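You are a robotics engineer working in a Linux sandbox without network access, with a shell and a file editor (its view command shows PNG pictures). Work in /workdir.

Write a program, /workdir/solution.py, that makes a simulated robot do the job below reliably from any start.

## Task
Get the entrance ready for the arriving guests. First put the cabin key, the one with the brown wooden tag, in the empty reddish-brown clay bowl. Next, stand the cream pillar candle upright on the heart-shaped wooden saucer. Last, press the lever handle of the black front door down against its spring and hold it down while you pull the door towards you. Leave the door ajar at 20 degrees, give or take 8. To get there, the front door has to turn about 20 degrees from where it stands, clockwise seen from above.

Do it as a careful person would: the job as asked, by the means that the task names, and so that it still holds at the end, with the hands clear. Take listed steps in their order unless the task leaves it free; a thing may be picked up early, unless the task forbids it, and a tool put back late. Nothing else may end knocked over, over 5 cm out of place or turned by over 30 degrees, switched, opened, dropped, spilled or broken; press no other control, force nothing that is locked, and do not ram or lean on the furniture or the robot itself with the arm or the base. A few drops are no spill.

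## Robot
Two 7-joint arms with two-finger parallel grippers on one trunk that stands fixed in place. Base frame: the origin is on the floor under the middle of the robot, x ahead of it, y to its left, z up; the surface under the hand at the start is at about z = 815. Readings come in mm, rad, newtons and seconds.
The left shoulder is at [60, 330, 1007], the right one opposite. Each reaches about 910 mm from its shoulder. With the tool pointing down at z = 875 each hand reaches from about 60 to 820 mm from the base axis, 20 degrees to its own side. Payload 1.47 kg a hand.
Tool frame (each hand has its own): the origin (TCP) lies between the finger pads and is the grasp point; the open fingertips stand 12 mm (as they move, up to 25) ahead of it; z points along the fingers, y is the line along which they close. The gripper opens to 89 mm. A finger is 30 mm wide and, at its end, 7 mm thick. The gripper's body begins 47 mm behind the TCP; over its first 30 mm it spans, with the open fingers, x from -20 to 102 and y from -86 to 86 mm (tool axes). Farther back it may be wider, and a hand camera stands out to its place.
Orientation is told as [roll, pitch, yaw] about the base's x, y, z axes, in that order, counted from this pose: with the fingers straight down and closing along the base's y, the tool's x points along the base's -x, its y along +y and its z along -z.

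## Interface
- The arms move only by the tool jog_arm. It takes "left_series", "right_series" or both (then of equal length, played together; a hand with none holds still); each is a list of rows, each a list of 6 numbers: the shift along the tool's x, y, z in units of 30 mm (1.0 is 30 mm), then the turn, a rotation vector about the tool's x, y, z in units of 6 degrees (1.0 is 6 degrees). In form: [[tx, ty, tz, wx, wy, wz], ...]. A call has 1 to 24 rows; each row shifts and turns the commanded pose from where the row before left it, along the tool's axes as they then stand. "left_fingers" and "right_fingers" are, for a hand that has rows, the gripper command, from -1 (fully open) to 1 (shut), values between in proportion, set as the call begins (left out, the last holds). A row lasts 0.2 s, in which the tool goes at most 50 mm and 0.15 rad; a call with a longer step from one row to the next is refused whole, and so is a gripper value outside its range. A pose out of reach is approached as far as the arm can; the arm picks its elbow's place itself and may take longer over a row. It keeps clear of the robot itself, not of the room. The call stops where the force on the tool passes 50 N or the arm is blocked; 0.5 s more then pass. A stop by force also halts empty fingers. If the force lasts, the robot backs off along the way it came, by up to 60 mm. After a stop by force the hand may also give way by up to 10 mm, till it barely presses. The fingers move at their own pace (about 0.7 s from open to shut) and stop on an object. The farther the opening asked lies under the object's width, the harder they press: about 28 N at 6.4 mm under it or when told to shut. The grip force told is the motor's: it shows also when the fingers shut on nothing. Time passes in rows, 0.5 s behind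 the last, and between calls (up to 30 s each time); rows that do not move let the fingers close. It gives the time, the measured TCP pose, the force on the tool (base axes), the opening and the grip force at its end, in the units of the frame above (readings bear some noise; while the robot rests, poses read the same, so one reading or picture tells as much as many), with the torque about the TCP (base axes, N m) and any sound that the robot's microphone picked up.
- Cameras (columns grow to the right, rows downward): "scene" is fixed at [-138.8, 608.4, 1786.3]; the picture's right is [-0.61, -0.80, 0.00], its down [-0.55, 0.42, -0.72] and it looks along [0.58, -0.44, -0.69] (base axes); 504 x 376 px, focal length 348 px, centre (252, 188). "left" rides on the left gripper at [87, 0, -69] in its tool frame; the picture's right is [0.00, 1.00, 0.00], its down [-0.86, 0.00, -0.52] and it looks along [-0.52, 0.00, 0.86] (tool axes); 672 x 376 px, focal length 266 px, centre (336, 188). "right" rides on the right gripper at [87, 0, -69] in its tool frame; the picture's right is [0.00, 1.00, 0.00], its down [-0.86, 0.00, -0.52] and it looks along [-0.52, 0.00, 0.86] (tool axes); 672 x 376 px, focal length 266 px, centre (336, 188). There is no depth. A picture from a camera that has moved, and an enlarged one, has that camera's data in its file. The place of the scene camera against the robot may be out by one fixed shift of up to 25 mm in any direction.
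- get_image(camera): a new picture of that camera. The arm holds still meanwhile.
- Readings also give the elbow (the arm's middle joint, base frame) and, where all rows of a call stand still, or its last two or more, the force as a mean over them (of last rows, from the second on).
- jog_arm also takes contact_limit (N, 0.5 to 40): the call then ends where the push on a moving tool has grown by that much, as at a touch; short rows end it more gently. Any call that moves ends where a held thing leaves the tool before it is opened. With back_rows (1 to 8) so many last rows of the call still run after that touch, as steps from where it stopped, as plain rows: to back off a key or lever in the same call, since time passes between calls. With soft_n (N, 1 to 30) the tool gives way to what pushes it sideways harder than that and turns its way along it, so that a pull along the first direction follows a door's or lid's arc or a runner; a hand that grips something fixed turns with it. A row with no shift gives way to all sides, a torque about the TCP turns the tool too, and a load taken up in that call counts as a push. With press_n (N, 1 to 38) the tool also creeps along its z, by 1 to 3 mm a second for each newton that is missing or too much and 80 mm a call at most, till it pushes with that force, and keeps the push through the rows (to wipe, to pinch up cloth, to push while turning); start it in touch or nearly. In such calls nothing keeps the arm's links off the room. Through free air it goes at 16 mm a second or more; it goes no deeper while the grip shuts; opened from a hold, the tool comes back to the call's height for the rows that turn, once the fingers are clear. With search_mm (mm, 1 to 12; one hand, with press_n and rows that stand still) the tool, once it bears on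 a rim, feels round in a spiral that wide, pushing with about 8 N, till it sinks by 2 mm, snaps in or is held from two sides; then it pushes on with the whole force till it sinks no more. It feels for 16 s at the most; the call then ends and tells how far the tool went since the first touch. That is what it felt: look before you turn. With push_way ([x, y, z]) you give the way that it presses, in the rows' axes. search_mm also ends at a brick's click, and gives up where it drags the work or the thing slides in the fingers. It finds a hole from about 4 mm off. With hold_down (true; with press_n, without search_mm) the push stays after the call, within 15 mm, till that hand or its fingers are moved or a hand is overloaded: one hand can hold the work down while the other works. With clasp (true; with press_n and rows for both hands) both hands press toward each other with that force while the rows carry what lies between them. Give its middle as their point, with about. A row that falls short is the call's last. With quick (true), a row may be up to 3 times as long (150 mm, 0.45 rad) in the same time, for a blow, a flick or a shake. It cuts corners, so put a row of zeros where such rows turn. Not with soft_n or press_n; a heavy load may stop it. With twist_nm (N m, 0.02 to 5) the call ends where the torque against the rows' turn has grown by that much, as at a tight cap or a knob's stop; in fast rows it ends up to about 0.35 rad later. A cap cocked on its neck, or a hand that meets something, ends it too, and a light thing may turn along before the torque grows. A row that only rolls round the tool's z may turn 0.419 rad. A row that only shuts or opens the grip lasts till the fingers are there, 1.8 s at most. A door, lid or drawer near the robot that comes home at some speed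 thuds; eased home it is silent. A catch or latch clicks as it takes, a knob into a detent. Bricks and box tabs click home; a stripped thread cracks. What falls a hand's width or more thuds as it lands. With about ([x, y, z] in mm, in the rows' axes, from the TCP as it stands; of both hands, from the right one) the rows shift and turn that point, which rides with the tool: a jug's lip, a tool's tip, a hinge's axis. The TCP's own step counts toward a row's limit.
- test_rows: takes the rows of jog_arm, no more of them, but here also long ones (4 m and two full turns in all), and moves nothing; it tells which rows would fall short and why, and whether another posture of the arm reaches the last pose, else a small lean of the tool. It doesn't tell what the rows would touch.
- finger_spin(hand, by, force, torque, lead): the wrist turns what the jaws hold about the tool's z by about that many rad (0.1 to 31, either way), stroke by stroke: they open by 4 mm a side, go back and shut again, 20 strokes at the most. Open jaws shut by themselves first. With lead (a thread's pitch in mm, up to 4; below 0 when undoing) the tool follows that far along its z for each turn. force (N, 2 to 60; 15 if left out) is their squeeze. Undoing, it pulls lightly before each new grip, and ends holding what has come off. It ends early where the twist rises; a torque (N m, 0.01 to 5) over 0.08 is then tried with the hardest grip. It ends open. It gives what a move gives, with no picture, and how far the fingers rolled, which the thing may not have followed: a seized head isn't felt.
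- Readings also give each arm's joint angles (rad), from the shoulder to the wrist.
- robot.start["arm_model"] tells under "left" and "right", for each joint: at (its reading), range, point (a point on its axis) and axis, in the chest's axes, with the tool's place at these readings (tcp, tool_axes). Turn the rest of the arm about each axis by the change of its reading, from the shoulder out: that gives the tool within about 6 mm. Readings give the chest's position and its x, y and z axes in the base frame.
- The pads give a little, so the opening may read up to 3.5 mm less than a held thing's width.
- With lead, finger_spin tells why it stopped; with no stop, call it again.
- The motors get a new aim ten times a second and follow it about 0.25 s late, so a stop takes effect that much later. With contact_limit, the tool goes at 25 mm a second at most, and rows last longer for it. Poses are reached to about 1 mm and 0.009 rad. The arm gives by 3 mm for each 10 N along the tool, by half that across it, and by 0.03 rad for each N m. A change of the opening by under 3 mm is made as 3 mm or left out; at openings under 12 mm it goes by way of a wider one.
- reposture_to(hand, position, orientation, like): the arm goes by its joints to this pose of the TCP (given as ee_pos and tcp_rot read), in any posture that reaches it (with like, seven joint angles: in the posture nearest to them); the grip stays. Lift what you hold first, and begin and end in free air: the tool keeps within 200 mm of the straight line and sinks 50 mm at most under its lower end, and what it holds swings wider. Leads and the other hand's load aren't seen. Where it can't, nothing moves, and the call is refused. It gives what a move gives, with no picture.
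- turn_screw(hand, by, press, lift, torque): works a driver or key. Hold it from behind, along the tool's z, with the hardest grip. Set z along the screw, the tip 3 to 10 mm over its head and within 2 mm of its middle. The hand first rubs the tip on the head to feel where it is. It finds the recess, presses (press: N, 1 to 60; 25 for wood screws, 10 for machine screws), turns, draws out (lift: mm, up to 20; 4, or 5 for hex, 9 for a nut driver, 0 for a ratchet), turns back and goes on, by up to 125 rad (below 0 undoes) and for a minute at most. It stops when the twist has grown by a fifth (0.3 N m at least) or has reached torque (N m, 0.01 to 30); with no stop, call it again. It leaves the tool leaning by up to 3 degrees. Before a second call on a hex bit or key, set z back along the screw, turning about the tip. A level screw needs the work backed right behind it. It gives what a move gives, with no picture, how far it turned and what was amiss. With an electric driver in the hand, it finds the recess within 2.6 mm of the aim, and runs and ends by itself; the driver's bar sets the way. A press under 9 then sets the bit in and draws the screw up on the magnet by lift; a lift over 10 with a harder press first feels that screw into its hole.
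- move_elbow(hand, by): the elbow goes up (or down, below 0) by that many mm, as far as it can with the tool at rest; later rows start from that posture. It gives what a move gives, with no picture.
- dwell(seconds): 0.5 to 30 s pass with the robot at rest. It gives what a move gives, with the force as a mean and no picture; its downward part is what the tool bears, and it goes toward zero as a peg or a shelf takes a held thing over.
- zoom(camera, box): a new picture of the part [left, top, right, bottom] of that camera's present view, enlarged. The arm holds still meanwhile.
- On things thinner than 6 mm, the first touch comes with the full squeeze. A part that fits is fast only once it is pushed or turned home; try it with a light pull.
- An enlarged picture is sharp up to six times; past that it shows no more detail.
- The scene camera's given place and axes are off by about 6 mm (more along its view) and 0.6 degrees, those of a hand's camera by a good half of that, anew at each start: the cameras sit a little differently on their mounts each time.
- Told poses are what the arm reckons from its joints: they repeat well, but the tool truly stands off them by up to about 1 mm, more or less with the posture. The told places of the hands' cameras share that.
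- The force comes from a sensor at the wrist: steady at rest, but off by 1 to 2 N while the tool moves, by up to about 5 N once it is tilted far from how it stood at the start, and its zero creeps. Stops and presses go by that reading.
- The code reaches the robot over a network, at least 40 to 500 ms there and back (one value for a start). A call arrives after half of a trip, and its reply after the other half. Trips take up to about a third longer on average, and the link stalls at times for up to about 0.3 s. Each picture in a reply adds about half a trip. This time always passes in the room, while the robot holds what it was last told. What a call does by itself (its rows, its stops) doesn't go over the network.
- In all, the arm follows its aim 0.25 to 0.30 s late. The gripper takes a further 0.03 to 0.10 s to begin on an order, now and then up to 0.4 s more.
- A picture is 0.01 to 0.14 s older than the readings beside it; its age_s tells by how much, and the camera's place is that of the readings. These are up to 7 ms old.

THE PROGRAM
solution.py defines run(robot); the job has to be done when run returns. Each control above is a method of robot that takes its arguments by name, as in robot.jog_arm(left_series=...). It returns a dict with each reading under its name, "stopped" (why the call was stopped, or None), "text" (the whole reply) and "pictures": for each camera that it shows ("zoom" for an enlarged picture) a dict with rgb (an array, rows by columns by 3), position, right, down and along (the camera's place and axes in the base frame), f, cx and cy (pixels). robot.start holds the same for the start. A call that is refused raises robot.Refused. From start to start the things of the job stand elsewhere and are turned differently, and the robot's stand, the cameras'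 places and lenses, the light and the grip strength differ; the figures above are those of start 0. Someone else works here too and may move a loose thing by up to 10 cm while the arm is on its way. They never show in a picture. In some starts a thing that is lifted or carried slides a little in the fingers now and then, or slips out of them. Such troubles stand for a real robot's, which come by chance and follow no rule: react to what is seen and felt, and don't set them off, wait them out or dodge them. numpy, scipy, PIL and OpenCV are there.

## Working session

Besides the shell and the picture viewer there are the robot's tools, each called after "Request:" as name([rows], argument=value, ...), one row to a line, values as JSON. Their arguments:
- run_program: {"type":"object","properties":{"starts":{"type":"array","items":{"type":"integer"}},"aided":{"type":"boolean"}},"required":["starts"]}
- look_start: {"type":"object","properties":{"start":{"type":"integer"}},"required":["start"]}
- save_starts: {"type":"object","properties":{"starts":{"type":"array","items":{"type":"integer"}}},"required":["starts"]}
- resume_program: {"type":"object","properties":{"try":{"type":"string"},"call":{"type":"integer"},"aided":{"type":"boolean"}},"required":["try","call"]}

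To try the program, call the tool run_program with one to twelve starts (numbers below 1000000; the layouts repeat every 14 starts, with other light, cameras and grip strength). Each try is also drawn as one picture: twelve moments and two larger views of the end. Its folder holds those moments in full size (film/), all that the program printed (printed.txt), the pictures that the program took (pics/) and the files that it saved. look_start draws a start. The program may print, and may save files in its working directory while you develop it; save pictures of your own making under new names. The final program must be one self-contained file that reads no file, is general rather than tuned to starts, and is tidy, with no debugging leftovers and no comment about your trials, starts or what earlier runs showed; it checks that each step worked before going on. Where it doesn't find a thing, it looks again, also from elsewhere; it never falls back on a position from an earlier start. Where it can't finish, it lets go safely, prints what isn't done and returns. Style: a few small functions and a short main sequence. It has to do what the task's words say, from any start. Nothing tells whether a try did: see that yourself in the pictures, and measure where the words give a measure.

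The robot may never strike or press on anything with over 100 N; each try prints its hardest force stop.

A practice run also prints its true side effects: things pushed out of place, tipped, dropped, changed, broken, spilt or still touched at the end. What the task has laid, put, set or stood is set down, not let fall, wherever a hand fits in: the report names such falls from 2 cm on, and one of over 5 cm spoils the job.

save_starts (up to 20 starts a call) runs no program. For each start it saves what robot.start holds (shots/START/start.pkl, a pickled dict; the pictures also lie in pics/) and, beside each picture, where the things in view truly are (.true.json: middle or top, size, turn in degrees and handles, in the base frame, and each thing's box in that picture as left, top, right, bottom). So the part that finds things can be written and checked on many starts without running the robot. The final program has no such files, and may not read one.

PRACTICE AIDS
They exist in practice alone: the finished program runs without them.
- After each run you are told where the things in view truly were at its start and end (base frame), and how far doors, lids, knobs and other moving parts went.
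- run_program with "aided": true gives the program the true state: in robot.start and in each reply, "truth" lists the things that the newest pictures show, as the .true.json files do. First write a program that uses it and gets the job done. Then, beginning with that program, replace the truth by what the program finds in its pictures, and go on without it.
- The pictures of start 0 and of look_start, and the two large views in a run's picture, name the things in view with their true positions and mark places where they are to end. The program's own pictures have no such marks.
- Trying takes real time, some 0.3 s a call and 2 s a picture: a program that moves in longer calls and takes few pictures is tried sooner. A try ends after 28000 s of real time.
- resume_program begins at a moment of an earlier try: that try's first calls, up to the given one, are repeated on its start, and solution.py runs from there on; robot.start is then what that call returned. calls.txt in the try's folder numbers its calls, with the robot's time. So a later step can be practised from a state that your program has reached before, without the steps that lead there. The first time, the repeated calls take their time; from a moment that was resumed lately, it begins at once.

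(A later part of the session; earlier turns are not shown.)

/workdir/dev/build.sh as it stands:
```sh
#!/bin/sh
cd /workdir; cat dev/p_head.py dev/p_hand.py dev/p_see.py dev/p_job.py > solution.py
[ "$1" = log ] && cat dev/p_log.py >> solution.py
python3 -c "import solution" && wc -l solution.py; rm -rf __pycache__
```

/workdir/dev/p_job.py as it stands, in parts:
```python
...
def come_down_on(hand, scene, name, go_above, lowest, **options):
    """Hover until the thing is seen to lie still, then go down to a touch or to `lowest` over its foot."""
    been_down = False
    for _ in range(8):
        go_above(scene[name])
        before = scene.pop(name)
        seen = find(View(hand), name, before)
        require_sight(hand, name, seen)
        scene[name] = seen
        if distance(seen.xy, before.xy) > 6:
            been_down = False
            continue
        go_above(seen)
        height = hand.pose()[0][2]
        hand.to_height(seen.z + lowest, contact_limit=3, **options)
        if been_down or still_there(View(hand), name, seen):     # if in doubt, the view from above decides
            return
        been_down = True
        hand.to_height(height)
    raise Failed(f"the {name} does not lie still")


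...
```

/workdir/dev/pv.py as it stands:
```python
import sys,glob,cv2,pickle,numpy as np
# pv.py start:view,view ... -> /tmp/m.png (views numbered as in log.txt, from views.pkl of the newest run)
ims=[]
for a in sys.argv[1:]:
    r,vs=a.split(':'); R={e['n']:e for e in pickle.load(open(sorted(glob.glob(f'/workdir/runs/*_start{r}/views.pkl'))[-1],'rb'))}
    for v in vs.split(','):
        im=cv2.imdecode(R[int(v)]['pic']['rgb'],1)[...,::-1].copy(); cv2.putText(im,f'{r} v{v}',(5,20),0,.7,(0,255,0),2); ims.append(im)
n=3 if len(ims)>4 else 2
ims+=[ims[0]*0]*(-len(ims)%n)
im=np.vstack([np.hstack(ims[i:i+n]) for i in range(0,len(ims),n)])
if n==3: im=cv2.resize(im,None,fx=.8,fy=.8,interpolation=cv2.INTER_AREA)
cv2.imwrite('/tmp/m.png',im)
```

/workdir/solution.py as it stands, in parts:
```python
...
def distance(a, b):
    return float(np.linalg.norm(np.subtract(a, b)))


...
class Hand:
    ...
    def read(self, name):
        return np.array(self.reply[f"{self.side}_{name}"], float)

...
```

```bash
cd /workdir && python3 - <<'EOF'
s=open('dev/p_job.py').read()
a="""    for _ in range(8):
        go_above(scene[name])"""
assert s.count(a)==1
s=s.replace(a,"""    for leeway in range(6, 22, 2):     # two looks at a thing that lies still may differ, too
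        go_above(scene[name])""")
a="if distance(seen.xy, before.xy) > 6:"
assert s.count(a)==1
s=s.replace(a,"if distance(seen.xy, before.xy) > leeway:")
open('dev/p_job.py','w').write(s)
EOF
dev/build.sh; python3 -m pyflakes solution.py 2>&1 | head; awk 'length>120{print FNR": "length}' solution.py; grep -n -i "open(\|pickle\|truth\|_log\|DROP\|debug" solution.py; sed -n '/^class View/,/^def likeness/p' solution.py; sed -n '/^def faint_score/,/^def key_shows_in/p' solution.py; sed -n '/^def require_sight/,/^def pick_up(/p' solution.py; sed -n '/^def turn_door/,$p' solution.py
```

```text
698 solution.py
python3.13: No module named pyflakes
class View:
    """A new picture from a hand's camera, in which places of the base frame can be looked up."""

    def __init__(self, hand):
        picture = hand.robot.get_image(camera=hand.side)["pictures"][hand.side]
        self.eye, self.focal = np.array(picture["position"]), picture["f"]
        self.axes = np.column_stack([picture["right"], picture["down"], picture["along"]])
        self.centre = np.array([picture["cx"], picture["cy"]]) - 0.5
        red, green, blue = cv2.split(np.log(cv2.GaussianBlur(np.float32(picture["rgb"]), (0, 0), 0.7) + 6))
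        self.colours = np.dstack([red - green, green - blue, green])
        position, axes = hand.pose()
        half = hand.read("grip_width") / 2
        finger = np.array([(x, half + y, z) for x in (-18, 18) for y, z in ((-3, 25), (10, 25), (-3, -47), (35, -47))])
        for side in (-1, 1):
            self.hide(position + finger * (1, side, 1) @ axes.T)
        if hand.holds("candle"):
            self.hide_candle(position, position[2] - CANDLE_HEIGHT + 10)
        if hand.side == "right":
            self.lessen_cast()
        self.missed = hand.missed

    def lessen_cast(self):
        """Take out most of the camera's colour cast, as the table top shows it."""
        table = self.colour(grid(np.arange(340, 600, 10), np.arange(-420, 0, 10), [TABLE])[None])[0]
        table = table[likeness(table, TABLE_TOP) > 0.3]
        if len(table) > 40:
            self.colours[..., :2] -= 0.6 * np.median(table - TABLE_TOP.colour, axis=0)[:2]

    def pixels(self, points):
        seen = (points - self.eye) @ self.axes
        return np.float32(self.centre + self.focal * seen[..., :2] / np.maximum(seen[..., 2:], 1))

    def colour(self, points):
        """The colours at rows and columns of places; NaN where they are out of sight."""
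        return cv2.remap(self.colours, self.pixels(points), None, cv2.INTER_LINEAR, borderValue=(np.nan,) * 3)

    def hide(self, points):
        hull = cv2.convexHull(self.pixels(points).astype(np.int32))
        self.colours[cv2.fillConvexPoly(np.zeros(self.colours.shape[:2], np.uint8), hull, 1) > 0] = np.nan

    def hide_candle(self, xy, foot):
        rims = [at(rim, z) for rim in arc(CANDLE_RADIUS + 6) for z in (0, CANDLE_HEIGHT + 3)]
        self.hide(at(xy, foot) + rims)


def likeness(colour, look):
def faint_score(view, name, rival=0.0):
    """The score that will do where a thing was last seen; less if it shows poorly from close by."""
    return max(0.6 * FOUND[name], rival - 0.1) * 0.75 ** min(view.missed[name], 3)


def find(view, name, last=None):
    """The place of a loose thing, or None."""
    place, score = search_table([view], name)
    if last:
        same, faint = search([view], name, last, (15, 15, 0, 10))
        if faint > faint_score(view, name, score):
            return same
    return place if score > FOUND[name] else None


def still_there(view, name, place):
    return search([view], name, place, (7, 7, 0, 5))[1] > faint_score(view, name)


def key_shows_in(view, bowl):
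def require_sight(hand, name, seen):
    hand.missed[name] += not seen
    require(seen, f"the {name} is not seen where it should be")


def come_down_on(hand, scene, name, go_above, lowest, **options):
    """Hover until the thing is seen to lie still, then go down to a touch or to `lowest` over its foot."""
    been_down = False
    for leeway in range(6, 22, 2):     # two looks at a thing that lies still may differ, too
        go_above(scene[name])
        before = scene.pop(name)
        seen = find(View(hand), name, before)
        require_sight(hand, name, seen)
        scene[name] = seen
        if distance(seen.xy, before.xy) > leeway:
            been_down = False
            continue
        go_above(seen)
        height = hand.pose()[0][2]
        hand.to_height(seen.z + lowest, contact_limit=3, **options)
        if been_down or still_there(View(hand), name, seen):     # if in doubt, the view from above decides
            return
        been_down = True
        hand.to_height(height)
    raise Failed(f"the {name} does not lie still")


def pick_up(hand, scene, name, go_above, height, opening):
def turn_door(hand, door, angle):
    """Press the lever down, swing the door by the angle, ease the lever up again and let go."""
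    door = grip_lever(hand, door)
    stopped = hand.follow([hand.pose()] + [on_lever(door, pressed) for pressed in eased(0, LEVER_TRAVEL, 14)])
    stopped = stopped or hand.move(*on_lever(door, LEVER_TRAVEL), step=3)     # makes up for the give of the arm
    if not stopped and hand.holds("lever") and felt_angles(hand, door)[0] > 0.75 * LEVER_TRAVEL:
        hand.follow([on_lever(swung(door, turned), LEVER_TRAVEL) for turned in eased(0, angle, 24)])
    pressed, turned = felt_angles(hand, door)
    ease_lever_up(hand, swung(door, turned), pressed)
    leave_lever(hand)


def ease_lever_up(hand, door, pressed):
    """A lever that has slipped off the pads rides up loosely between the fingers."""
    if not hand.holds("lever"):
        hand.grip(30)
    hand.follow([hand.pose()] + [on_lever(door, up) for up in eased(pressed, 4, 14)])
    if hand.holds("lever"):
        hand.move(*on_lever(door), step=0.5)
    else:
        print("The lever slipped in the fingers.")


def leave_lever(hand):
    if hand.pose()[0][2] < LEVER_HEIGHT + 70:
        hand.grip(55)
        hand.draw_back(130)


def set_door_ajar(hand, scene):
    angle = door_angle(hand, scene["door"]) if "door" in scene else 0.0
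    if angle < 2:
        scene["door"], angle = find_door(hand), 0.0
    if abs(angle - AJAR) > 4:
        turn_door(hand, swung(scene["door"], angle), AJAR - angle)
        angle = door_angle(hand, scene["door"])
        require(abs(angle - AJAR) <= 4, f"the door stands open by {angle:.0f} degrees")


# ---------------------------------------------------------------- the job

def succeeds(robot, step, recover, attempts):
    for _ in range(attempts):
        try:
            step()
            return True
        except (Failed, robot.Refused) as trouble:
            print("Attempt given up:", trouble)
            with contextlib.suppress(Failed, robot.Refused):
                recover()
    return False


def run(robot):
    right, left, scene = Hand(robot, "right"), Hand(robot, "left"), {}
    steps = [("left arm out of the way", lambda: face_door(left), lambda: None, 2),
             ("key in the bowl", lambda: put_key_in_bowl(right, scene), lambda: clear_up(right, scene), 10),
             ("candle on the saucer", lambda: stand_candle_on_saucer(right, scene), lambda: clear_up(right, scene), 10),
             ("door ajar", lambda: set_door_ajar(left, scene), lambda: leave_lever(left), 4)]
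    for done, (_, *step) in enumerate(steps):
        if not succeeds(robot, *step):
            print("Not done:", ", ".join(name for name, *_ in steps[done:]))
            return
    print("The key is in the bowl, the candle on the saucer and the door ajar.")
```

Request:
run_program(starts=[200,201,202,203,204,205,206,207,208,209,210,211])

```text
start 200: the program ran to its end; ended at 131 s after 54 calls; force stops 0; side effects: none; picture: runs/023_start200/film.png
truly, at the start (base frame, mm): cabin key middle [341.0, -200.0, 822.0], turned 90.0 degrees; clay bowl top [391.0, -350.0, 819.0], turned 90.0 degrees; pillar candle middle [438.0, -145.0, 865.0], turned 108.0 degrees; heart saucer middle [443.0, -35.0, 821.0], turned 173.0 degrees; front door middle [722.0, 700.0, 999.0], turned to 0.0 degrees (shut 0.0, open 100.0); red wine bottle middle [620.0, -30.0, 1450.0], turned -94.0 degrees; wax firelighter middle [507.0, -295.0, 829.0], turned -89.0 degrees; clay bowl middle [391.0, -350.0, 843.0], turned 90.0 degrees; wax firelighter middle [541.0, -295.0, 829.0], turned -91.0 degrees; wax firelighter middle [506.0, -340.0, 829.0], turned -91.0 degrees; wax firelighter middle [577.0, -294.0, 829.0], turned -92.0 degrees; wax firelighter middle [542.0, -339.0, 829.0], turned -89.0 degrees; firelighter tin middle [541.0, -340.0, 830.0], turned -90.0 degrees; wax firelighter middle [577.0, -338.0, 829.0], turned -94.0 degrees; wax firelighter middle [507.0, -384.0, 829.0], turned -89.0 degrees
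truly, at the end (base frame, mm): cabin key middle [393.0, -334.0, 854.0], turned 89.0 degrees; pillar candle middle [443.0, -35.0, 877.0], turned 111.0 degrees; heart saucer middle [443.0, -35.0, 821.0], turned 173.0 degrees; front door middle [584.0, 716.0, 999.0], turned to 20.4 degrees (shut 0.0, open 100.0); front door lever middle [483.0, 446.0, 1021.0], turned to -0.0 degrees (shut 0.0, open 40.0); clay bowl middle [391.0, -352.0, 843.0], turned 90.0 degrees; wax firelighter middle [507.0, -295.0, 829.0], turned -89.0 degrees; wax firelighter middle [541.0, -295.0, 829.0], turned -91.0 degrees; wax firelighter middle [506.0, -340.0, 829.0], turned -91.0 degrees; wax firelighter middle [542.0, -339.0, 829.0], turned -89.0 degrees; wax firelighter middle [577.0, -294.0, 829.0], turned -92.0 degrees; red wine bottle middle [620.0, -30.0, 1450.0], turned -94.0 degrees; firelighter tin middle [541.0, -340.0, 830.0], turned -90.0 degrees; wax firelighter middle [507.0, -384.0, 829.0], turned -89.0 degrees; wax firelighter middle [542.0, -384.0, 829.0], turned -89.0 degrees
truly, parts that move: front door turns from 0 (shut) to 100 (open) degrees: 0 at the start, 0 to 20.4 on the way, 20.4 at the end; front door lever turns from 0 (shut) to 40 (open) degrees: -0 at the start, -0 to 38.1 on the way, -0 at the end
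The key is in the bowl, the candle on the saucer and the door ajar.

start 201: the program ran to its end; ended at 150 s after 70 calls; force stops 0; side effects: none; picture: runs/023_start201/film.png
truly, at the start (base frame, mm): cabin key middle [380.0, -239.0, 822.0], turned 90.0 degrees; clay bowl top [430.0, -389.0, 819.0], turned 90.0 degrees; pillar candle middle [454.0, -220.0, 865.0], turned 35.0 degrees; heart saucer middle [473.0, -36.0, 821.0], turned 25.0 degrees; front door middle [722.0, 700.0, 999.0], turned to 0.0 degrees (shut 0.0, open 100.0); red wine bottle middle [620.0, -120.0, 1450.0], turned -94.0 degrees; red wine bottle middle [620.0, -210.0, 1450.0], turned -102.0 degrees; red wine bottle middle [620.0, -30.0, 1450.0], turned -94.0 degrees; red wine bottle middle [620.0, -300.0, 1450.0], turned -96.0 degrees; white wine bottle middle [620.0, -410.0, 1450.0], turned -85.0 degrees
truly, at the end (base frame, mm): cabin key middle [430.0, -373.0, 854.0], turned 90.0 degrees; clay bowl top [430.0, -392.0, 819.0], turned 90.0 degrees; pillar candle middle [472.0, -36.0, 877.0], turned 35.0 degrees; heart saucer middle [474.0, -35.0, 821.0], turned 25.0 degrees; front door middle [586.0, 715.0, 999.0], turned to 20.0 degrees (shut 0.0, open 100.0); front door lever middle [487.0, 444.0, 1021.0], turned to -0.0 degrees (shut 0.0, open 40.0); red wine bottle middle [620.0, -210.0, 1450.0], turned -102.0 degrees; red wine bottle middle [620.0, -120.0, 1450.0], turned -94.0 degrees; clay bowl middle [430.0, -392.0, 843.0], turned 90.0 degrees; red wine bottle middle [620.0, -300.0, 1450.0], turned -96.0 degrees; wax firelighter middle [546.0, -334.0, 829.0], turned -89.0 degrees; red wine bottle middle [620.0, -30.0, 1450.0], turned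 -94.0 degrees; wax firelighter middle [580.0, -334.0, 829.0], turned -91.0 degrees; wax firelighter middle [545.0, -379.0, 829.0], turned -91.0 degrees; wax firelighter middle [581.0, -378.0, 829.0], turned -89.0 degrees; wax firelighter middle [616.0, -333.0, 829.0], turned -92.0 degrees
truly, parts that move: front door turns from 0 (shut) to 100 (open) degrees: 0 at the start, 0 to 20 on the way, 20 at the end; front door lever turns from 0 (shut) to 40 (open) degrees: -0 at the start, -0 to 40 on the way, -0 at the end
The key is in the bowl, the candle on the saucer and the door ajar.

start 202: the program ran to its end; ended at 175 s after 70 calls; force stops 0; side effects: none; picture: runs/023_start202/film.png
truly, at the start (base frame, mm): cabin key middle [394.0, -136.0, 822.0], turned 3.0 degrees; clay bowl top [430.0, -379.0, 819.0], turned 90.0 degrees; pillar candle middle [345.0, -239.0, 865.0], turned 174.0 degrees; heart saucer middle [448.0, -25.0, 821.0], turned -77.0 degrees; front door middle [722.0, 700.0, 999.0], turned to 0.0 degrees (shut 0.0, open 100.0); red wine bottle middle [620.0, -30.0, 1450.0], turned -94.0 degrees; red wine bottle middle [620.0, -120.0, 1450.0], turned -94.0 degrees; red wine bottle middle [620.0, -210.0, 1450.0], turned -102.0 degrees; red wine bottle middle [620.0, -300.0, 1450.0], turned -96.0 degrees; wax firelighter middle [546.0, -324.0, 829.0], turned -89.0 degrees; wax firelighter middle [580.0, -324.0, 829.0], turned -91.0 degrees; clay bowl middle [430.0, -379.0, 843.0], turned 90.0 degrees; wax firelighter middle [616.0, -323.0, 829.0], turned -92.0 degrees
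truly, at the end (base frame, mm): cabin key middle [428.0, -363.0, 853.0], turned 89.0 degrees; clay bowl top [430.0, -380.0, 819.0], turned 90.0 degrees; pillar candle middle [448.0, -25.0, 877.0], turned 173.0 degrees; heart saucer middle [448.0, -25.0, 821.0], turned -77.0 degrees; front door middle [586.0, 716.0, 999.0], turned to 20.1 degrees (shut 0.0, open 100.0); front door lever middle [487.0, 445.0, 1021.0], turned to -0.0 degrees (shut 0.0, open 40.0); clay bowl middle [430.0, -380.0, 843.0], turned 90.0 degrees; red wine bottle middle [620.0, -210.0, 1450.0], turned -102.0 degrees; red wine bottle middle [620.0, -120.0, 1450.0], turned -94.0 degrees; red wine bottle middle [620.0, -300.0, 1450.0], turned -96.0 degrees; wax firelighter middle [546.0, -324.0, 829.0], turned -89.0 degrees; red wine bottle middle [620.0, -30.0, 1450.0], turned -94.0 degrees; wax firelighter middle [580.0, -324.0, 829.0], turned -91.0 degrees; wax firelighter middle [545.0, -369.0, 829.0], turned -91.0 degrees; wax firelighter middle [581.0, -368.0, 829.0], turned -89.0 degrees; wax firelighter middle [616.0, -323.0, 829.0], turned -92.0 degrees
truly, parts that move: front door turns from 0 (shut) to 100 (open) degrees: 0 at the start, 0 to 20.1 on the way, 20.1 at the end; front door lever turns from 0 (shut) to 40 (open) degrees: -0 at the start, -0 to 40 on the way, -0 at the end
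The key is in the bowl, the candle on the saucer and the door ajar.

start 203: the program ran to its end; ended at 240 s after 89 calls; force stops 0; side effects: none; picture: runs/023_start203/film.png
truly, at the start (base frame, mm): cabin key middle [394.0, -245.0, 822.0], turned 63.0 degrees; clay bowl top [382.0, -438.0, 819.0], turned 161.0 degrees; pillar candle middle [494.0, -257.0, 865.0], turned 44.0 degrees; heart saucer middle [385.0, -27.0, 821.0], turned 50.0 degrees; front door middle [722.0, 700.0, 999.0], turned to 0.0 degrees (shut 0.0, open 100.0); red wine bottle middle [620.0, -120.0, 1450.0], turned -94.0 degrees; red wine bottle middle [620.0, -30.0, 1450.0], turned -94.0 degrees; red wine bottle middle [620.0, -210.0, 1450.0], turned -102.0 degrees; wax firelighter middle [580.0, -295.0, 829.0], turned -89.0 degrees; wax firelighter middle [614.0, -295.0, 829.0], turned -91.0 degrees; wax firelighter middle [579.0, -340.0, 829.0], turned -91.0 degrees; red wine bottle middle [620.0, -300.0, 1450.0], turned -96.0 degrees; clay bowl middle [382.0, -438.0, 843.0], turned 161.0 degrees; wax firelighter middle [650.0, -294.0, 829.0], turned -92.0 degrees; wax firelighter middle [615.0, -339.0, 829.0], turned -89.0 degrees; firelighter tin middle [614.0, -340.0, 830.0], turned -90.0 degrees
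truly, at the end (base frame, mm): cabin key middle [380.0, -424.0, 854.0], turned 89.0 degrees; clay bowl top [381.0, -442.0, 819.0], turned 162.0 degrees; pillar candle middle [385.0, -29.0, 877.0], turned 43.0 degrees; heart saucer middle [385.0, -27.0, 821.0], turned 50.0 degrees; front door middle [586.0, 716.0, 999.0], turned to 20.1 degrees (shut 0.0, open 100.0); front door lever middle [487.0, 444.0, 1021.0], turned to -0.0 degrees (shut 0.0, open 40.0); red wine bottle middle [620.0, -210.0, 1450.0], turned -102.0 degrees; red wine bottle middle [620.0, -120.0, 1450.0], turned -94.0 degrees; red wine bottle middle [620.0, -300.0, 1450.0], turned -96.0 degrees; wax firelighter middle [580.0, -295.0, 829.0], turned -89.0 degrees; red wine bottle middle [620.0, -30.0, 1450.0], turned -94.0 degrees; clay bowl middle [381.0, -442.0, 843.0], turned 162.0 degrees; wax firelighter middle [579.0, -340.0, 829.0], turned -91.0 degrees; wax firelighter middle [614.0, -295.0, 829.0], turned -91.0 degrees; wax firelighter middle [615.0, -339.0, 829.0], turned -89.0 degrees; wax firelighter middle [580.0, -384.0, 829.0], turned -89.0 degrees
truly, parts that move: front door turns from 0 (shut) to 100 (open) degrees: 0 at the start, 0 to 20.2 on the way, 20.1 at the end; front door lever turns from 0 (shut) to 40 (open) degrees: -0 at the start, -0 to 37.1 on the way, -0 at the end
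Attempt given up: the candle is in the way of the key
The key is in the bowl, the candle on the saucer and the door ajar.

start 204: the program ran to its end; ended at 156 s after 67 calls; force stops 0; side effects: none; picture: runs/023_start204/film.png
truly, at the start (base frame, mm): cabin key middle [375.0, -256.0, 822.0], turned -159.0 degrees; clay bowl top [371.0, -415.0, 819.0], turned 95.0 degrees; pillar candle middle [495.0, -268.0, 865.0], turned 131.0 degrees; heart saucer middle [424.0, -88.0, 821.0], turned 17.0 degrees; front door middle [722.0, 650.0, 999.0], turned to 0.0 degrees (shut 0.0, open 100.0); red wine bottle middle [620.0, -169.0, 1450.0], turned -94.0 degrees; red wine bottle middle [620.0, -80.0, 1450.0], turned -94.0 degrees; red wine bottle middle [621.0, -260.0, 1450.0], turned -102.0 degrees; clay bowl middle [371.0, -415.0, 843.0], turned 95.0 degrees; red wine bottle middle [620.0, -350.0, 1450.0], turned -96.0 degrees; wax firelighter middle [546.0, -384.0, 829.0], turned -89.0 degrees; front door lever middle [722.0, 362.0, 1021.0], turned to -0.0 degrees (shut 0.0, open 40.0)
truly, at the end (base frame, mm): cabin key middle [372.0, -398.0, 854.0], turned 88.0 degrees; clay bowl top [371.0, -415.0, 819.0], turned 95.0 degrees; pillar candle middle [427.0, -86.0, 877.0], turned 132.0 degrees; heart saucer middle [424.0, -87.0, 821.0], turned 17.0 degrees; front door middle [585.0, 666.0, 999.0], turned to 20.1 degrees (shut 0.0, open 100.0); front door lever middle [486.0, 395.0, 1021.0], turned to -0.0 degrees (shut 0.0, open 40.0); red wine bottle middle [620.0, -169.0, 1450.0], turned -94.0 degrees; red wine bottle middle [621.0, -260.0, 1450.0], turned -102.0 degrees; red wine bottle middle [620.0, -80.0, 1450.0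], turned -94.0 degrees; clay bowl middle [371.0, -415.0, 843.0], turned 95.0 degrees; red wine bottle middle [620.0, -350.0, 1450.0], turned -96.0 degrees; wax firelighter middle [546.0, -384.0, 829.0], turned -89.0 degrees; wax firelighter middle [580.0, -384.0, 829.0], turned -91.0 degrees; wax firelighter middle [545.0, -428.0, 829.0], turned -91.0 degrees
truly, parts that move: front door turns from 0 (shut) to 100 (open) degrees: 0 at the start, 0 to 20.1 on the way, 20.1 at the end; front door lever turns from 0 (shut) to 40 (open) degrees: -0 at the start, -0 to 40 on the way, -0 at the end
The key is in the bowl, the candle on the saucer and the door ajar.

start 205: the program ran to its end; ended at 163 s after 74 calls; force stops 0; side effects: none; picture: runs/023_start205/film.png
truly, at the start (base frame, mm): cabin key middle [430.0, -318.0, 822.0], turned 90.0 degrees; clay bowl top [480.0, -468.0, 819.0], turned 90.0 degrees; pillar candle middle [528.0, -322.0, 865.0], turned -153.0 degrees; heart saucer middle [533.0, -139.0, 821.0], turned 14.0 degrees; front door middle [772.0, 650.0, 999.0], turned to 0.0 degrees (shut 0.0, open 100.0); red wine bottle middle [670.0, -169.0, 1450.0], turned -94.0 degrees; red wine bottle middle [670.0, -80.0, 1450.0], turned -94.0 degrees; red wine bottle middle [671.0, -259.0, 1450.0], turned -102.0 degrees; red wine bottle middle [670.0, -350.0, 1450.0], turned -96.0 degrees
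truly, at the end (base frame, mm): cabin key middle [484.0, -451.0, 854.0], turned 92.0 degrees; clay bowl top [481.0, -470.0, 819.0], turned 90.0 degrees; pillar candle middle [538.0, -136.0, 877.0], turned -154.0 degrees; heart saucer middle [534.0, -139.0, 821.0], turned 14.0 degrees; front door middle [636.0, 666.0, 999.0], turned to 20.1 degrees (shut 0.0, open 100.0); front door lever middle [537.0, 395.0, 1021.0], turned to -0.0 degrees (shut 0.0, open 40.0); red wine bottle middle [670.0, -169.0, 1450.0], turned -94.0 degrees; red wine bottle middle [671.0, -259.0, 1450.0], turned -102.0 degrees; red wine bottle middle [670.0, -80.0, 1450.0], turned -94.0 degrees; clay bowl middle [481.0, -470.0, 843.0], turned 90.0 degrees; red wine bottle middle [670.0, -350.0, 1450.0], turned -96.0 degrees
truly, parts that move: front door turns from 0 (shut) to 100 (open) degrees: 0 at the start, 0 to 20.1 on the way, 20.1 at the end; front door lever turns from 0 (shut) to 40 (open) degrees: -0 at the start, -0 to 40 on the way, -0 at the end
The key is in the bowl, the candle on the saucer and the door ajar.

start 206: the program ran to its end; ended at 133 s after 60 calls; force stops 0; side effects: none; picture: runs/023_start206/film.png
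truly, at the start (base frame, mm): cabin key middle [407.0, -264.0, 822.0], turned -170.0 degrees; clay bowl top [386.0, -381.0, 819.0], turned 170.0 degrees; pillar candle middle [369.0, -119.0, 865.0], turned 133.0 degrees; heart saucer middle [492.0, -122.0, 821.0], turned -93.0 degrees; front door middle [722.0, 650.0, 999.0], turned to 0.0 degrees (shut 0.0, open 100.0); red wine bottle middle [620.0, -170.0, 1450.0], turned -94.0 degrees; red wine bottle middle [620.0, -80.0, 1450.0], turned -94.0 degrees; red wine bottle middle [620.0, -260.0, 1450.0], turned -102.0 degrees; clay bowl middle [386.0, -381.0, 843.0], turned 170.0 degrees; red wine bottle middle [620.0, -350.0, 1450.0], turned -96.0 degrees; wax firelighter middle [546.0, -371.0, 829.0], turned -89.0 degrees
truly, at the end (base frame, mm): cabin key middle [390.0, -368.0, 857.0], turned 92.0 degrees; clay bowl top [386.0, -382.0, 819.0], turned 171.0 degrees; pillar candle middle [494.0, -123.0, 877.0], turned 132.0 degrees; heart saucer middle [492.0, -122.0, 821.0], turned -93.0 degrees; front door middle [585.0, 666.0, 999.0], turned to 20.2 degrees (shut 0.0, open 100.0); front door lever middle [486.0, 395.0, 1021.0], turned to -0.0 degrees (shut 0.0, open 40.0); clay bowl middle [386.0, -382.0, 843.0], turned 171.0 degrees; red wine bottle middle [620.0, -170.0, 1450.0], turned -94.0 degrees; red wine bottle middle [620.0, -260.0, 1450.0], turned -102.0 degrees; red wine bottle middle [620.0, -80.0, 1450.0], turned -94.0 degrees; red wine bottle middle [620.0, -350.0, 1450.0], turned -96.0 degrees; wax firelighter middle [546.0, -371.0, 829.0], turned -89.0 degrees; wax firelighter middle [580.0, -371.0, 829.0], turned -91.0 degrees; wax firelighter middle [545.0, -416.0, 829.0], turned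 -91.0 degrees; wax firelighter middle [616.0, -370.0, 829.0], turned -92.0 degrees; wax firelighter middle [581.0, -415.0, 829.0], turned -89.0 degrees
truly, parts that move: front door turns from 0 (shut) to 100 (open) degrees: 0 at the start, 0 to 20.2 on the way, 20.2 at the end; front door lever turns from 0 (shut) to 40 (open) degrees: -0 at the start, -0 to 39.6 on the way, -0 at the end
The key is in the bowl, the candle on the saucer and the door ajar.

start 207: the program ran to its end; ended at 117 s after 51 calls; force stops 0; side effects: none; picture: runs/023_start207/film.png
truly, at the start (base frame, mm): cabin key middle [444.0, -126.0, 822.0], turned 167.0 degrees; clay bowl top [452.0, -381.0, 819.0], turned -88.0 degrees; pillar candle middle [495.0, -239.0, 865.0], turned 111.0 degrees; heart saucer middle [500.0, -3.0, 821.0], turned 11.0 degrees; front door middle [772.0, 750.0, 999.0], turned to 0.0 degrees (shut 0.0, open 100.0); red wine bottle middle [670.0, -69.0, 1450.0], turned -94.0 degrees; red wine bottle middle [671.0, -159.0, 1450.0], turned -102.0 degrees; red wine bottle middle [670.0, 20.0, 1450.0], turned -94.0 degrees
truly, at the end (base frame, mm): cabin key middle [454.0, -362.0, 854.0], turned 90.0 degrees; clay bowl top [452.0, -381.0, 819.0], turned -88.0 degrees; pillar candle middle [502.0, -1.0, 877.0], turned 110.0 degrees; heart saucer middle [500.0, -2.0, 821.0], turned 11.0 degrees; front door middle [636.0, 766.0, 999.0], turned to 20.0 degrees (shut 0.0, open 100.0); front door lever middle [538.0, 494.0, 1021.0], turned to -0.0 degrees (shut 0.0, open 40.0); clay bowl middle [452.0, -381.0, 843.0], turned -88.0 degrees; red wine bottle middle [671.0, -159.0, 1450.0], turned -102.0 degrees; wax firelighter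 middle [596.0, -316.0, 829.0], turned -89.0 degrees; red wine bottle middle [670.0, -69.0, 1450.0], turned -94.0 degrees; wax firelighter middle [595.0, -360.0, 829.0], turned -91.0 degrees; wax firelighter middle [630.0, -316.0, 829.0], turned -91.0 degrees; wax firelighter middle [631.0, -359.0, 829.0], turned -89.0 degrees; wax firelighter middle [596.0, -405.0, 829.0], turned -89.0 degrees
truly, parts that move: front door turns from 0 (shut) to 100 (open) degrees: 0 at the start, 0 to 20 on the way, 20 at the end; front door lever turns from 0 (shut) to 40 (open) degrees: -0 at the start, -0 to 40 on the way, -0 at the end
The key is in the bowl, the candle on the saucer and the door ajar.

start 208: the program ran to its end; ended at 160 s after 68 calls; force stops 0; side effects: none; picture: runs/023_start208/film.png
truly, at the start (base frame, mm): cabin key middle [365.0, -118.0, 822.0], turned -117.0 degrees; clay bowl top [430.0, -395.0, 819.0], turned 90.0 degrees; pillar candle middle [403.0, -251.0, 865.0], turned -89.0 degrees; heart saucer middle [468.0, -46.0, 821.0], turned -91.0 degrees; front door middle [722.0, 700.0, 999.0], turned to 0.0 degrees (shut 0.0, open 100.0); red wine bottle middle [620.0, -120.0, 1450.0], turned -94.0 degrees; red wine bottle middle [620.0, -30.0, 1450.0], turned -94.0 degrees; red wine bottle middle [620.0, -210.0, 1450.0], turned -102.0 degrees; red wine bottle middle [620.0, -300.0, 1450.0], turned -96.0 degrees; front door lever middle [722.0, 411.0, 1021.0], turned to -0.0 degrees (shut 0.0, open 40.0); white wine bottle middle [620.0, -410.0, 1450.0], turned -85.0 degrees
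truly, at the end (base frame, mm): cabin key middle [435.0, -377.0, 854.0], turned 89.0 degrees; clay bowl top [430.0, -396.0, 819.0], turned 90.0 degrees; pillar candle middle [471.0, -46.0, 877.0], turned -93.0 degrees; heart saucer middle [468.0, -46.0, 821.0], turned -91.0 degrees; front door middle [586.0, 715.0, 999.0], turned to 20.0 degrees (shut 0.0, open 100.0); front door lever middle [487.0, 444.0, 1021.0], turned to -0.0 degrees (shut 0.0, open 40.0); red wine bottle middle [620.0, -210.0, 1450.0], turned -102.0 degrees; red wine bottle middle [620.0, -120.0, 1450.0], turned -94.0 degrees; clay bowl middle [430.0, -396.0, 843.0], turned 90.0 degrees; red wine bottle middle [620.0, -300.0, 1450.0], turned -96.0 degrees; wax firelighter middle [546.0, -340.0, 829.0], turned -89.0 degrees; red wine bottle middle [620.0, -30.0, 1450.0], turned -94.0 degrees; wax firelighter middle [580.0, -340.0, 829.0], turned -91.0 degrees; wax firelighter middle [545.0, -385.0, 829.0], turned -91.0 degrees; wax firelighter middle [616.0, -339.0, 829.0], turned -92.0 degrees; wax firelighter middle [581.0, -384.0, 829.0], turned -89.0 degrees
truly, parts that move: front door turns from 0 (shut) to 100 (open) degrees: 0 at the start, 0 to 20 on the way, 20 at the end; front door lever turns from 0 (shut) to 40 (open) degrees: -0 at the start, -0 to 38.7 on the way, -0 at the end
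The key is in the bowl, the candle on the saucer and the door ajar.

start 209: the program ran to its end; ended at 140 s after 57 calls; force stops 0; side effects: none; picture: runs/023_start209/film.png
truly, at the start (base frame, mm): cabin key middle [382.0, -217.0, 822.0], turned -148.0 degrees; clay bowl top [389.0, -400.0, 819.0], turned 90.0 degrees; pillar candle middle [505.0, -75.0, 865.0], turned 12.0 degrees; heart saucer middle [378.0, -88.0, 821.0], turned -148.0 degrees; front door middle [722.0, 650.0, 999.0], turned to 0.0 degrees (shut 0.0, open 100.0); red wine bottle middle [620.0, -80.0, 1450.0], turned -94.0 degrees; red wine bottle middle [620.0, -170.0, 1450.0], turned -94.0 degrees; wax firelighter middle [505.0, -345.0, 829.0], turned -89.0 degrees; red wine bottle middle [620.0, -260.0, 1450.0], turned -102.0 degrees; clay bowl middle [389.0, -400.0, 843.0], turned 90.0 degrees; wax firelighter middle [539.0, -345.0, 829.0], turned -91.0 degrees; wax firelighter middle [504.0, -390.0, 829.0], turned -91.0 degrees; wax firelighter middle [575.0, -344.0, 829.0], turned -92.0 degrees; wax firelighter middle [540.0, -389.0, 829.0], turned -89.0 degrees; red wine bottle middle [620.0, -350.0, 1450.0], turned -96.0 degrees; firelighter tin middle [539.0, -390.0, 830.0], turned -90.0 degrees
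truly, at the end (base frame, mm): cabin key middle [390.0, -384.0, 854.0], turned 89.0 degrees; clay bowl top [390.0, -403.0, 819.0], turned 90.0 degrees; pillar candle middle [376.0, -88.0, 877.0], turned 12.0 degrees; heart saucer middle [379.0, -87.0, 821.0], turned -148.0 degrees; front door middle [585.0, 666.0, 999.0], turned to 20.2 degrees (shut 0.0, open 100.0); front door lever middle [485.0, 395.0, 1021.0], turned to -0.0 degrees (shut 0.0, open 40.0); red wine bottle middle [620.0, -170.0, 1450.0], turned -94.0 degrees; clay bowl middle [390.0, -403.0, 843.0], turned 90.0 degrees; red wine bottle middle [620.0, -260.0, 1450.0], turned -102.0 degrees; wax firelighter middle [505.0, -345.0, 829.0], turned -89.0 degrees; red wine bottle middle [620.0, -80.0, 1450.0], turned -94.0 degrees; wax firelighter middle [539.0, -345.0, 829.0], turned -91.0 degrees; wax firelighter middle [504.0, -390.0, 829.0], turned -91.0 degrees; red wine bottle middle [620.0, -350.0, 1450.0], turned -96.0 degrees; wax firelighter middle [575.0, -344.0, 829.0], turned -92.0 degrees; wax firelighter middle [540.0, -389.0, 829.0], turned -89.0 degrees
truly, parts that move: front door turns from 0 (shut) to 100 (open) degrees: 0 at the start, 0 to 20.2 on the way, 20.2 at the end; front door lever turns from 0 (shut) to 40 (open) degrees: -0 at the start, -0 to 39 on the way, -0 at the end
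The key is in the bowl, the candle on the saucer and the door ajar.

start 210: the program ran to its end; ended at 138 s after 53 calls; force stops 0; side effects: none; picture: runs/023_start210/film.png
truly, at the start (base frame, mm): cabin key middle [367.0, -211.0, 822.0], turned -39.0 degrees; clay bowl top [389.0, -350.0, 819.0], turned 90.0 degrees; pillar candle middle [498.0, -136.0, 865.0], turned 104.0 degrees; heart saucer middle [394.0, -50.0, 821.0], turned 90.0 degrees; front door middle [722.0, 700.0, 999.0], turned to 0.0 degrees (shut 0.0, open 100.0); red wine bottle middle [620.0, -120.0, 1450.0], turned -94.0 degrees; red wine bottle middle [620.0, -30.0, 1450.0], turned -94.0 degrees; clay bowl middle [389.0, -350.0, 843.0], turned 90.0 degrees; wax firelighter middle [505.0, -295.0, 829.0], turned -89.0 degrees; wax firelighter middle [539.0, -295.0, 829.0], turned -91.0 degrees
truly, at the end (base frame, mm): cabin key middle [391.0, -333.0, 854.0], turned 91.0 degrees; clay bowl top [389.0, -352.0, 819.0], turned 90.0 degrees; pillar candle middle [393.0, -50.0, 877.0], turned 103.0 degrees; heart saucer middle [394.0, -50.0, 821.0], turned 90.0 degrees; front door middle [585.0, 716.0, 999.0], turned to 20.2 degrees (shut 0.0, open 100.0); front door lever middle [486.0, 445.0, 1021.0], turned to -0.0 degrees (shut 0.0, open 40.0); clay bowl middle [389.0, -352.0, 843.0], turned 90.0 degrees; wax firelighter middle [505.0, -295.0, 829.0], turned -89.0 degrees; red wine bottle middle [620.0, -120.0, 1450.0], turned -94.0 degrees; wax firelighter middle [539.0, -295.0, 829.0], turned -91.0 degrees; wax firelighter middle [504.0, -340.0, 829.0], turned -91.0 degrees; wax firelighter middle [540.0, -339.0, 829.0], turned -89.0 degrees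; wax firelighter middle [575.0, -294.0, 829.0], turned -92.0 degrees; red wine bottle middle [620.0, -30.0, 1450.0], turned -94.0 degrees; firelighter tin middle [539.0, -340.0, 830.0], turned -90.0 degrees; wax firelighter middle [505.0, -384.0, 829.0], turned -89.0 degrees
truly, parts that move: front door turns from 0 (shut) to 100 (open) degrees: 0 at the start, 0 to 20.2 on the way, 20.2 at the end; front door lever turns from 0 (shut) to 40 (open) degrees: -0 at the start, -0 to 40 on the way, -0 at the end
The key is in the bowl, the candle on the saucer and the door ajar.

start 211: the program ran to its end; ended at 126 s after 55 calls; force stops 0; side effects: none; picture: runs/023_start211/film.png
truly, at the start (base frame, mm): cabin key middle [365.0, -210.0, 822.0], turned 132.0 degrees; clay bowl top [430.0, -393.0, 819.0], turned 90.0 degrees; pillar candle middle [490.0, -257.0, 865.0], turned 10.0 degrees; heart saucer middle [400.0, -61.0, 821.0], turned 127.0 degrees; front door middle [722.0, 700.0, 999.0], turned to 0.0 degrees (shut 0.0, open 100.0); red wine bottle middle [620.0, -120.0, 1450.0], turned -94.0 degrees; clay bowl middle [430.0, -393.0, 843.0], turned 90.0 degrees; red wine bottle middle [620.0, -30.0, 1450.0], turned -94.0 degrees; red wine bottle middle [620.0, -210.0, 1450.0], turned -102.0 degrees; wax firelighter middle [546.0, -338.0, 829.0], turned -89.0 degrees; wax firelighter middle [580.0, -338.0, 829.0], turned -91.0 degrees; wax firelighter middle [545.0, -383.0, 829.0], turned -91.0 degrees; red wine bottle middle [620.0, -300.0, 1450.0], turned -96.0 degrees; wax firelighter middle [616.0, -337.0, 829.0], turned -92.0 degrees; wax firelighter middle [581.0, -382.0, 829.0], turned -89.0 degrees; firelighter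 tin middle [580.0, -383.0, 830.0], turned -90.0 degrees
truly, at the end (base frame, mm): cabin key middle [427.0, -378.0, 854.0], turned 90.0 degrees; clay bowl top [429.0, -396.0, 819.0], turned 91.0 degrees; pillar candle middle [404.0, -63.0, 877.0], turned 10.0 degrees; heart saucer middle [401.0, -60.0, 821.0], turned 127.0 degrees; front door middle [585.0, 716.0, 999.0], turned to 20.2 degrees (shut 0.0, open 100.0); front door lever middle [485.0, 445.0, 1021.0], turned to -0.0 degrees (shut 0.0, open 40.0); red wine bottle middle [620.0, -210.0, 1450.0], turned -102.0 degrees; red wine bottle middle [620.0, -120.0, 1450.0], turned -94.0 degrees; clay bowl middle [429.0, -396.0, 843.0], turned 91.0 degrees; red wine bottle middle [620.0, -300.0, 1450.0], turned -96.0 degrees; wax firelighter middle [546.0, -338.0, 829.0], turned -89.0 degrees; red wine bottle middle [620.0, -30.0, 1450.0], turned -94.0 degrees; wax firelighter middle [580.0, -338.0, 829.0], turned -91.0 degrees; wax firelighter middle [545.0, -383.0, 829.0], turned -91.0 degrees; wax firelighter middle [616.0, -337.0, 829.0], turned -92.0 degrees; wax firelighter middle [581.0, -382.0, 829.0], turned -89.0 degrees
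truly, parts that move: front door turns from 0 (shut) to 100 (open) degrees: 0 at the start, 0 to 20.3 on the way, 20.2 at the end; front door lever turns from 0 (shut) to 40 (open) degrees: -0 at the start, -0 to 38.5 on the way, -0 at the end
The key is in the bowl, the candle on the saucer and the door ajar.
```

```bash
cd /workdir && python3 - <<'EOF'
import cv2,numpy as np
ims=[]
for s in range(200,212):
    im=cv2.imread(f'runs/023_start{s}/film.png')[600:,640:]
    im=cv2.resize(im,(448,280),interpolation=cv2.INTER_AREA); cv2.putText(im,str(s),(5,22),0,.8,(0,255,0),2); ims.append(im)
cv2.imwrite('/tmp/m.png',np.vstack([np.hstack(ims[i:i+3]) for i in range(0,12,3)]))
EOF
cmp solution.py runs/023_start200/solution.py && echo same
```

```text
same
```

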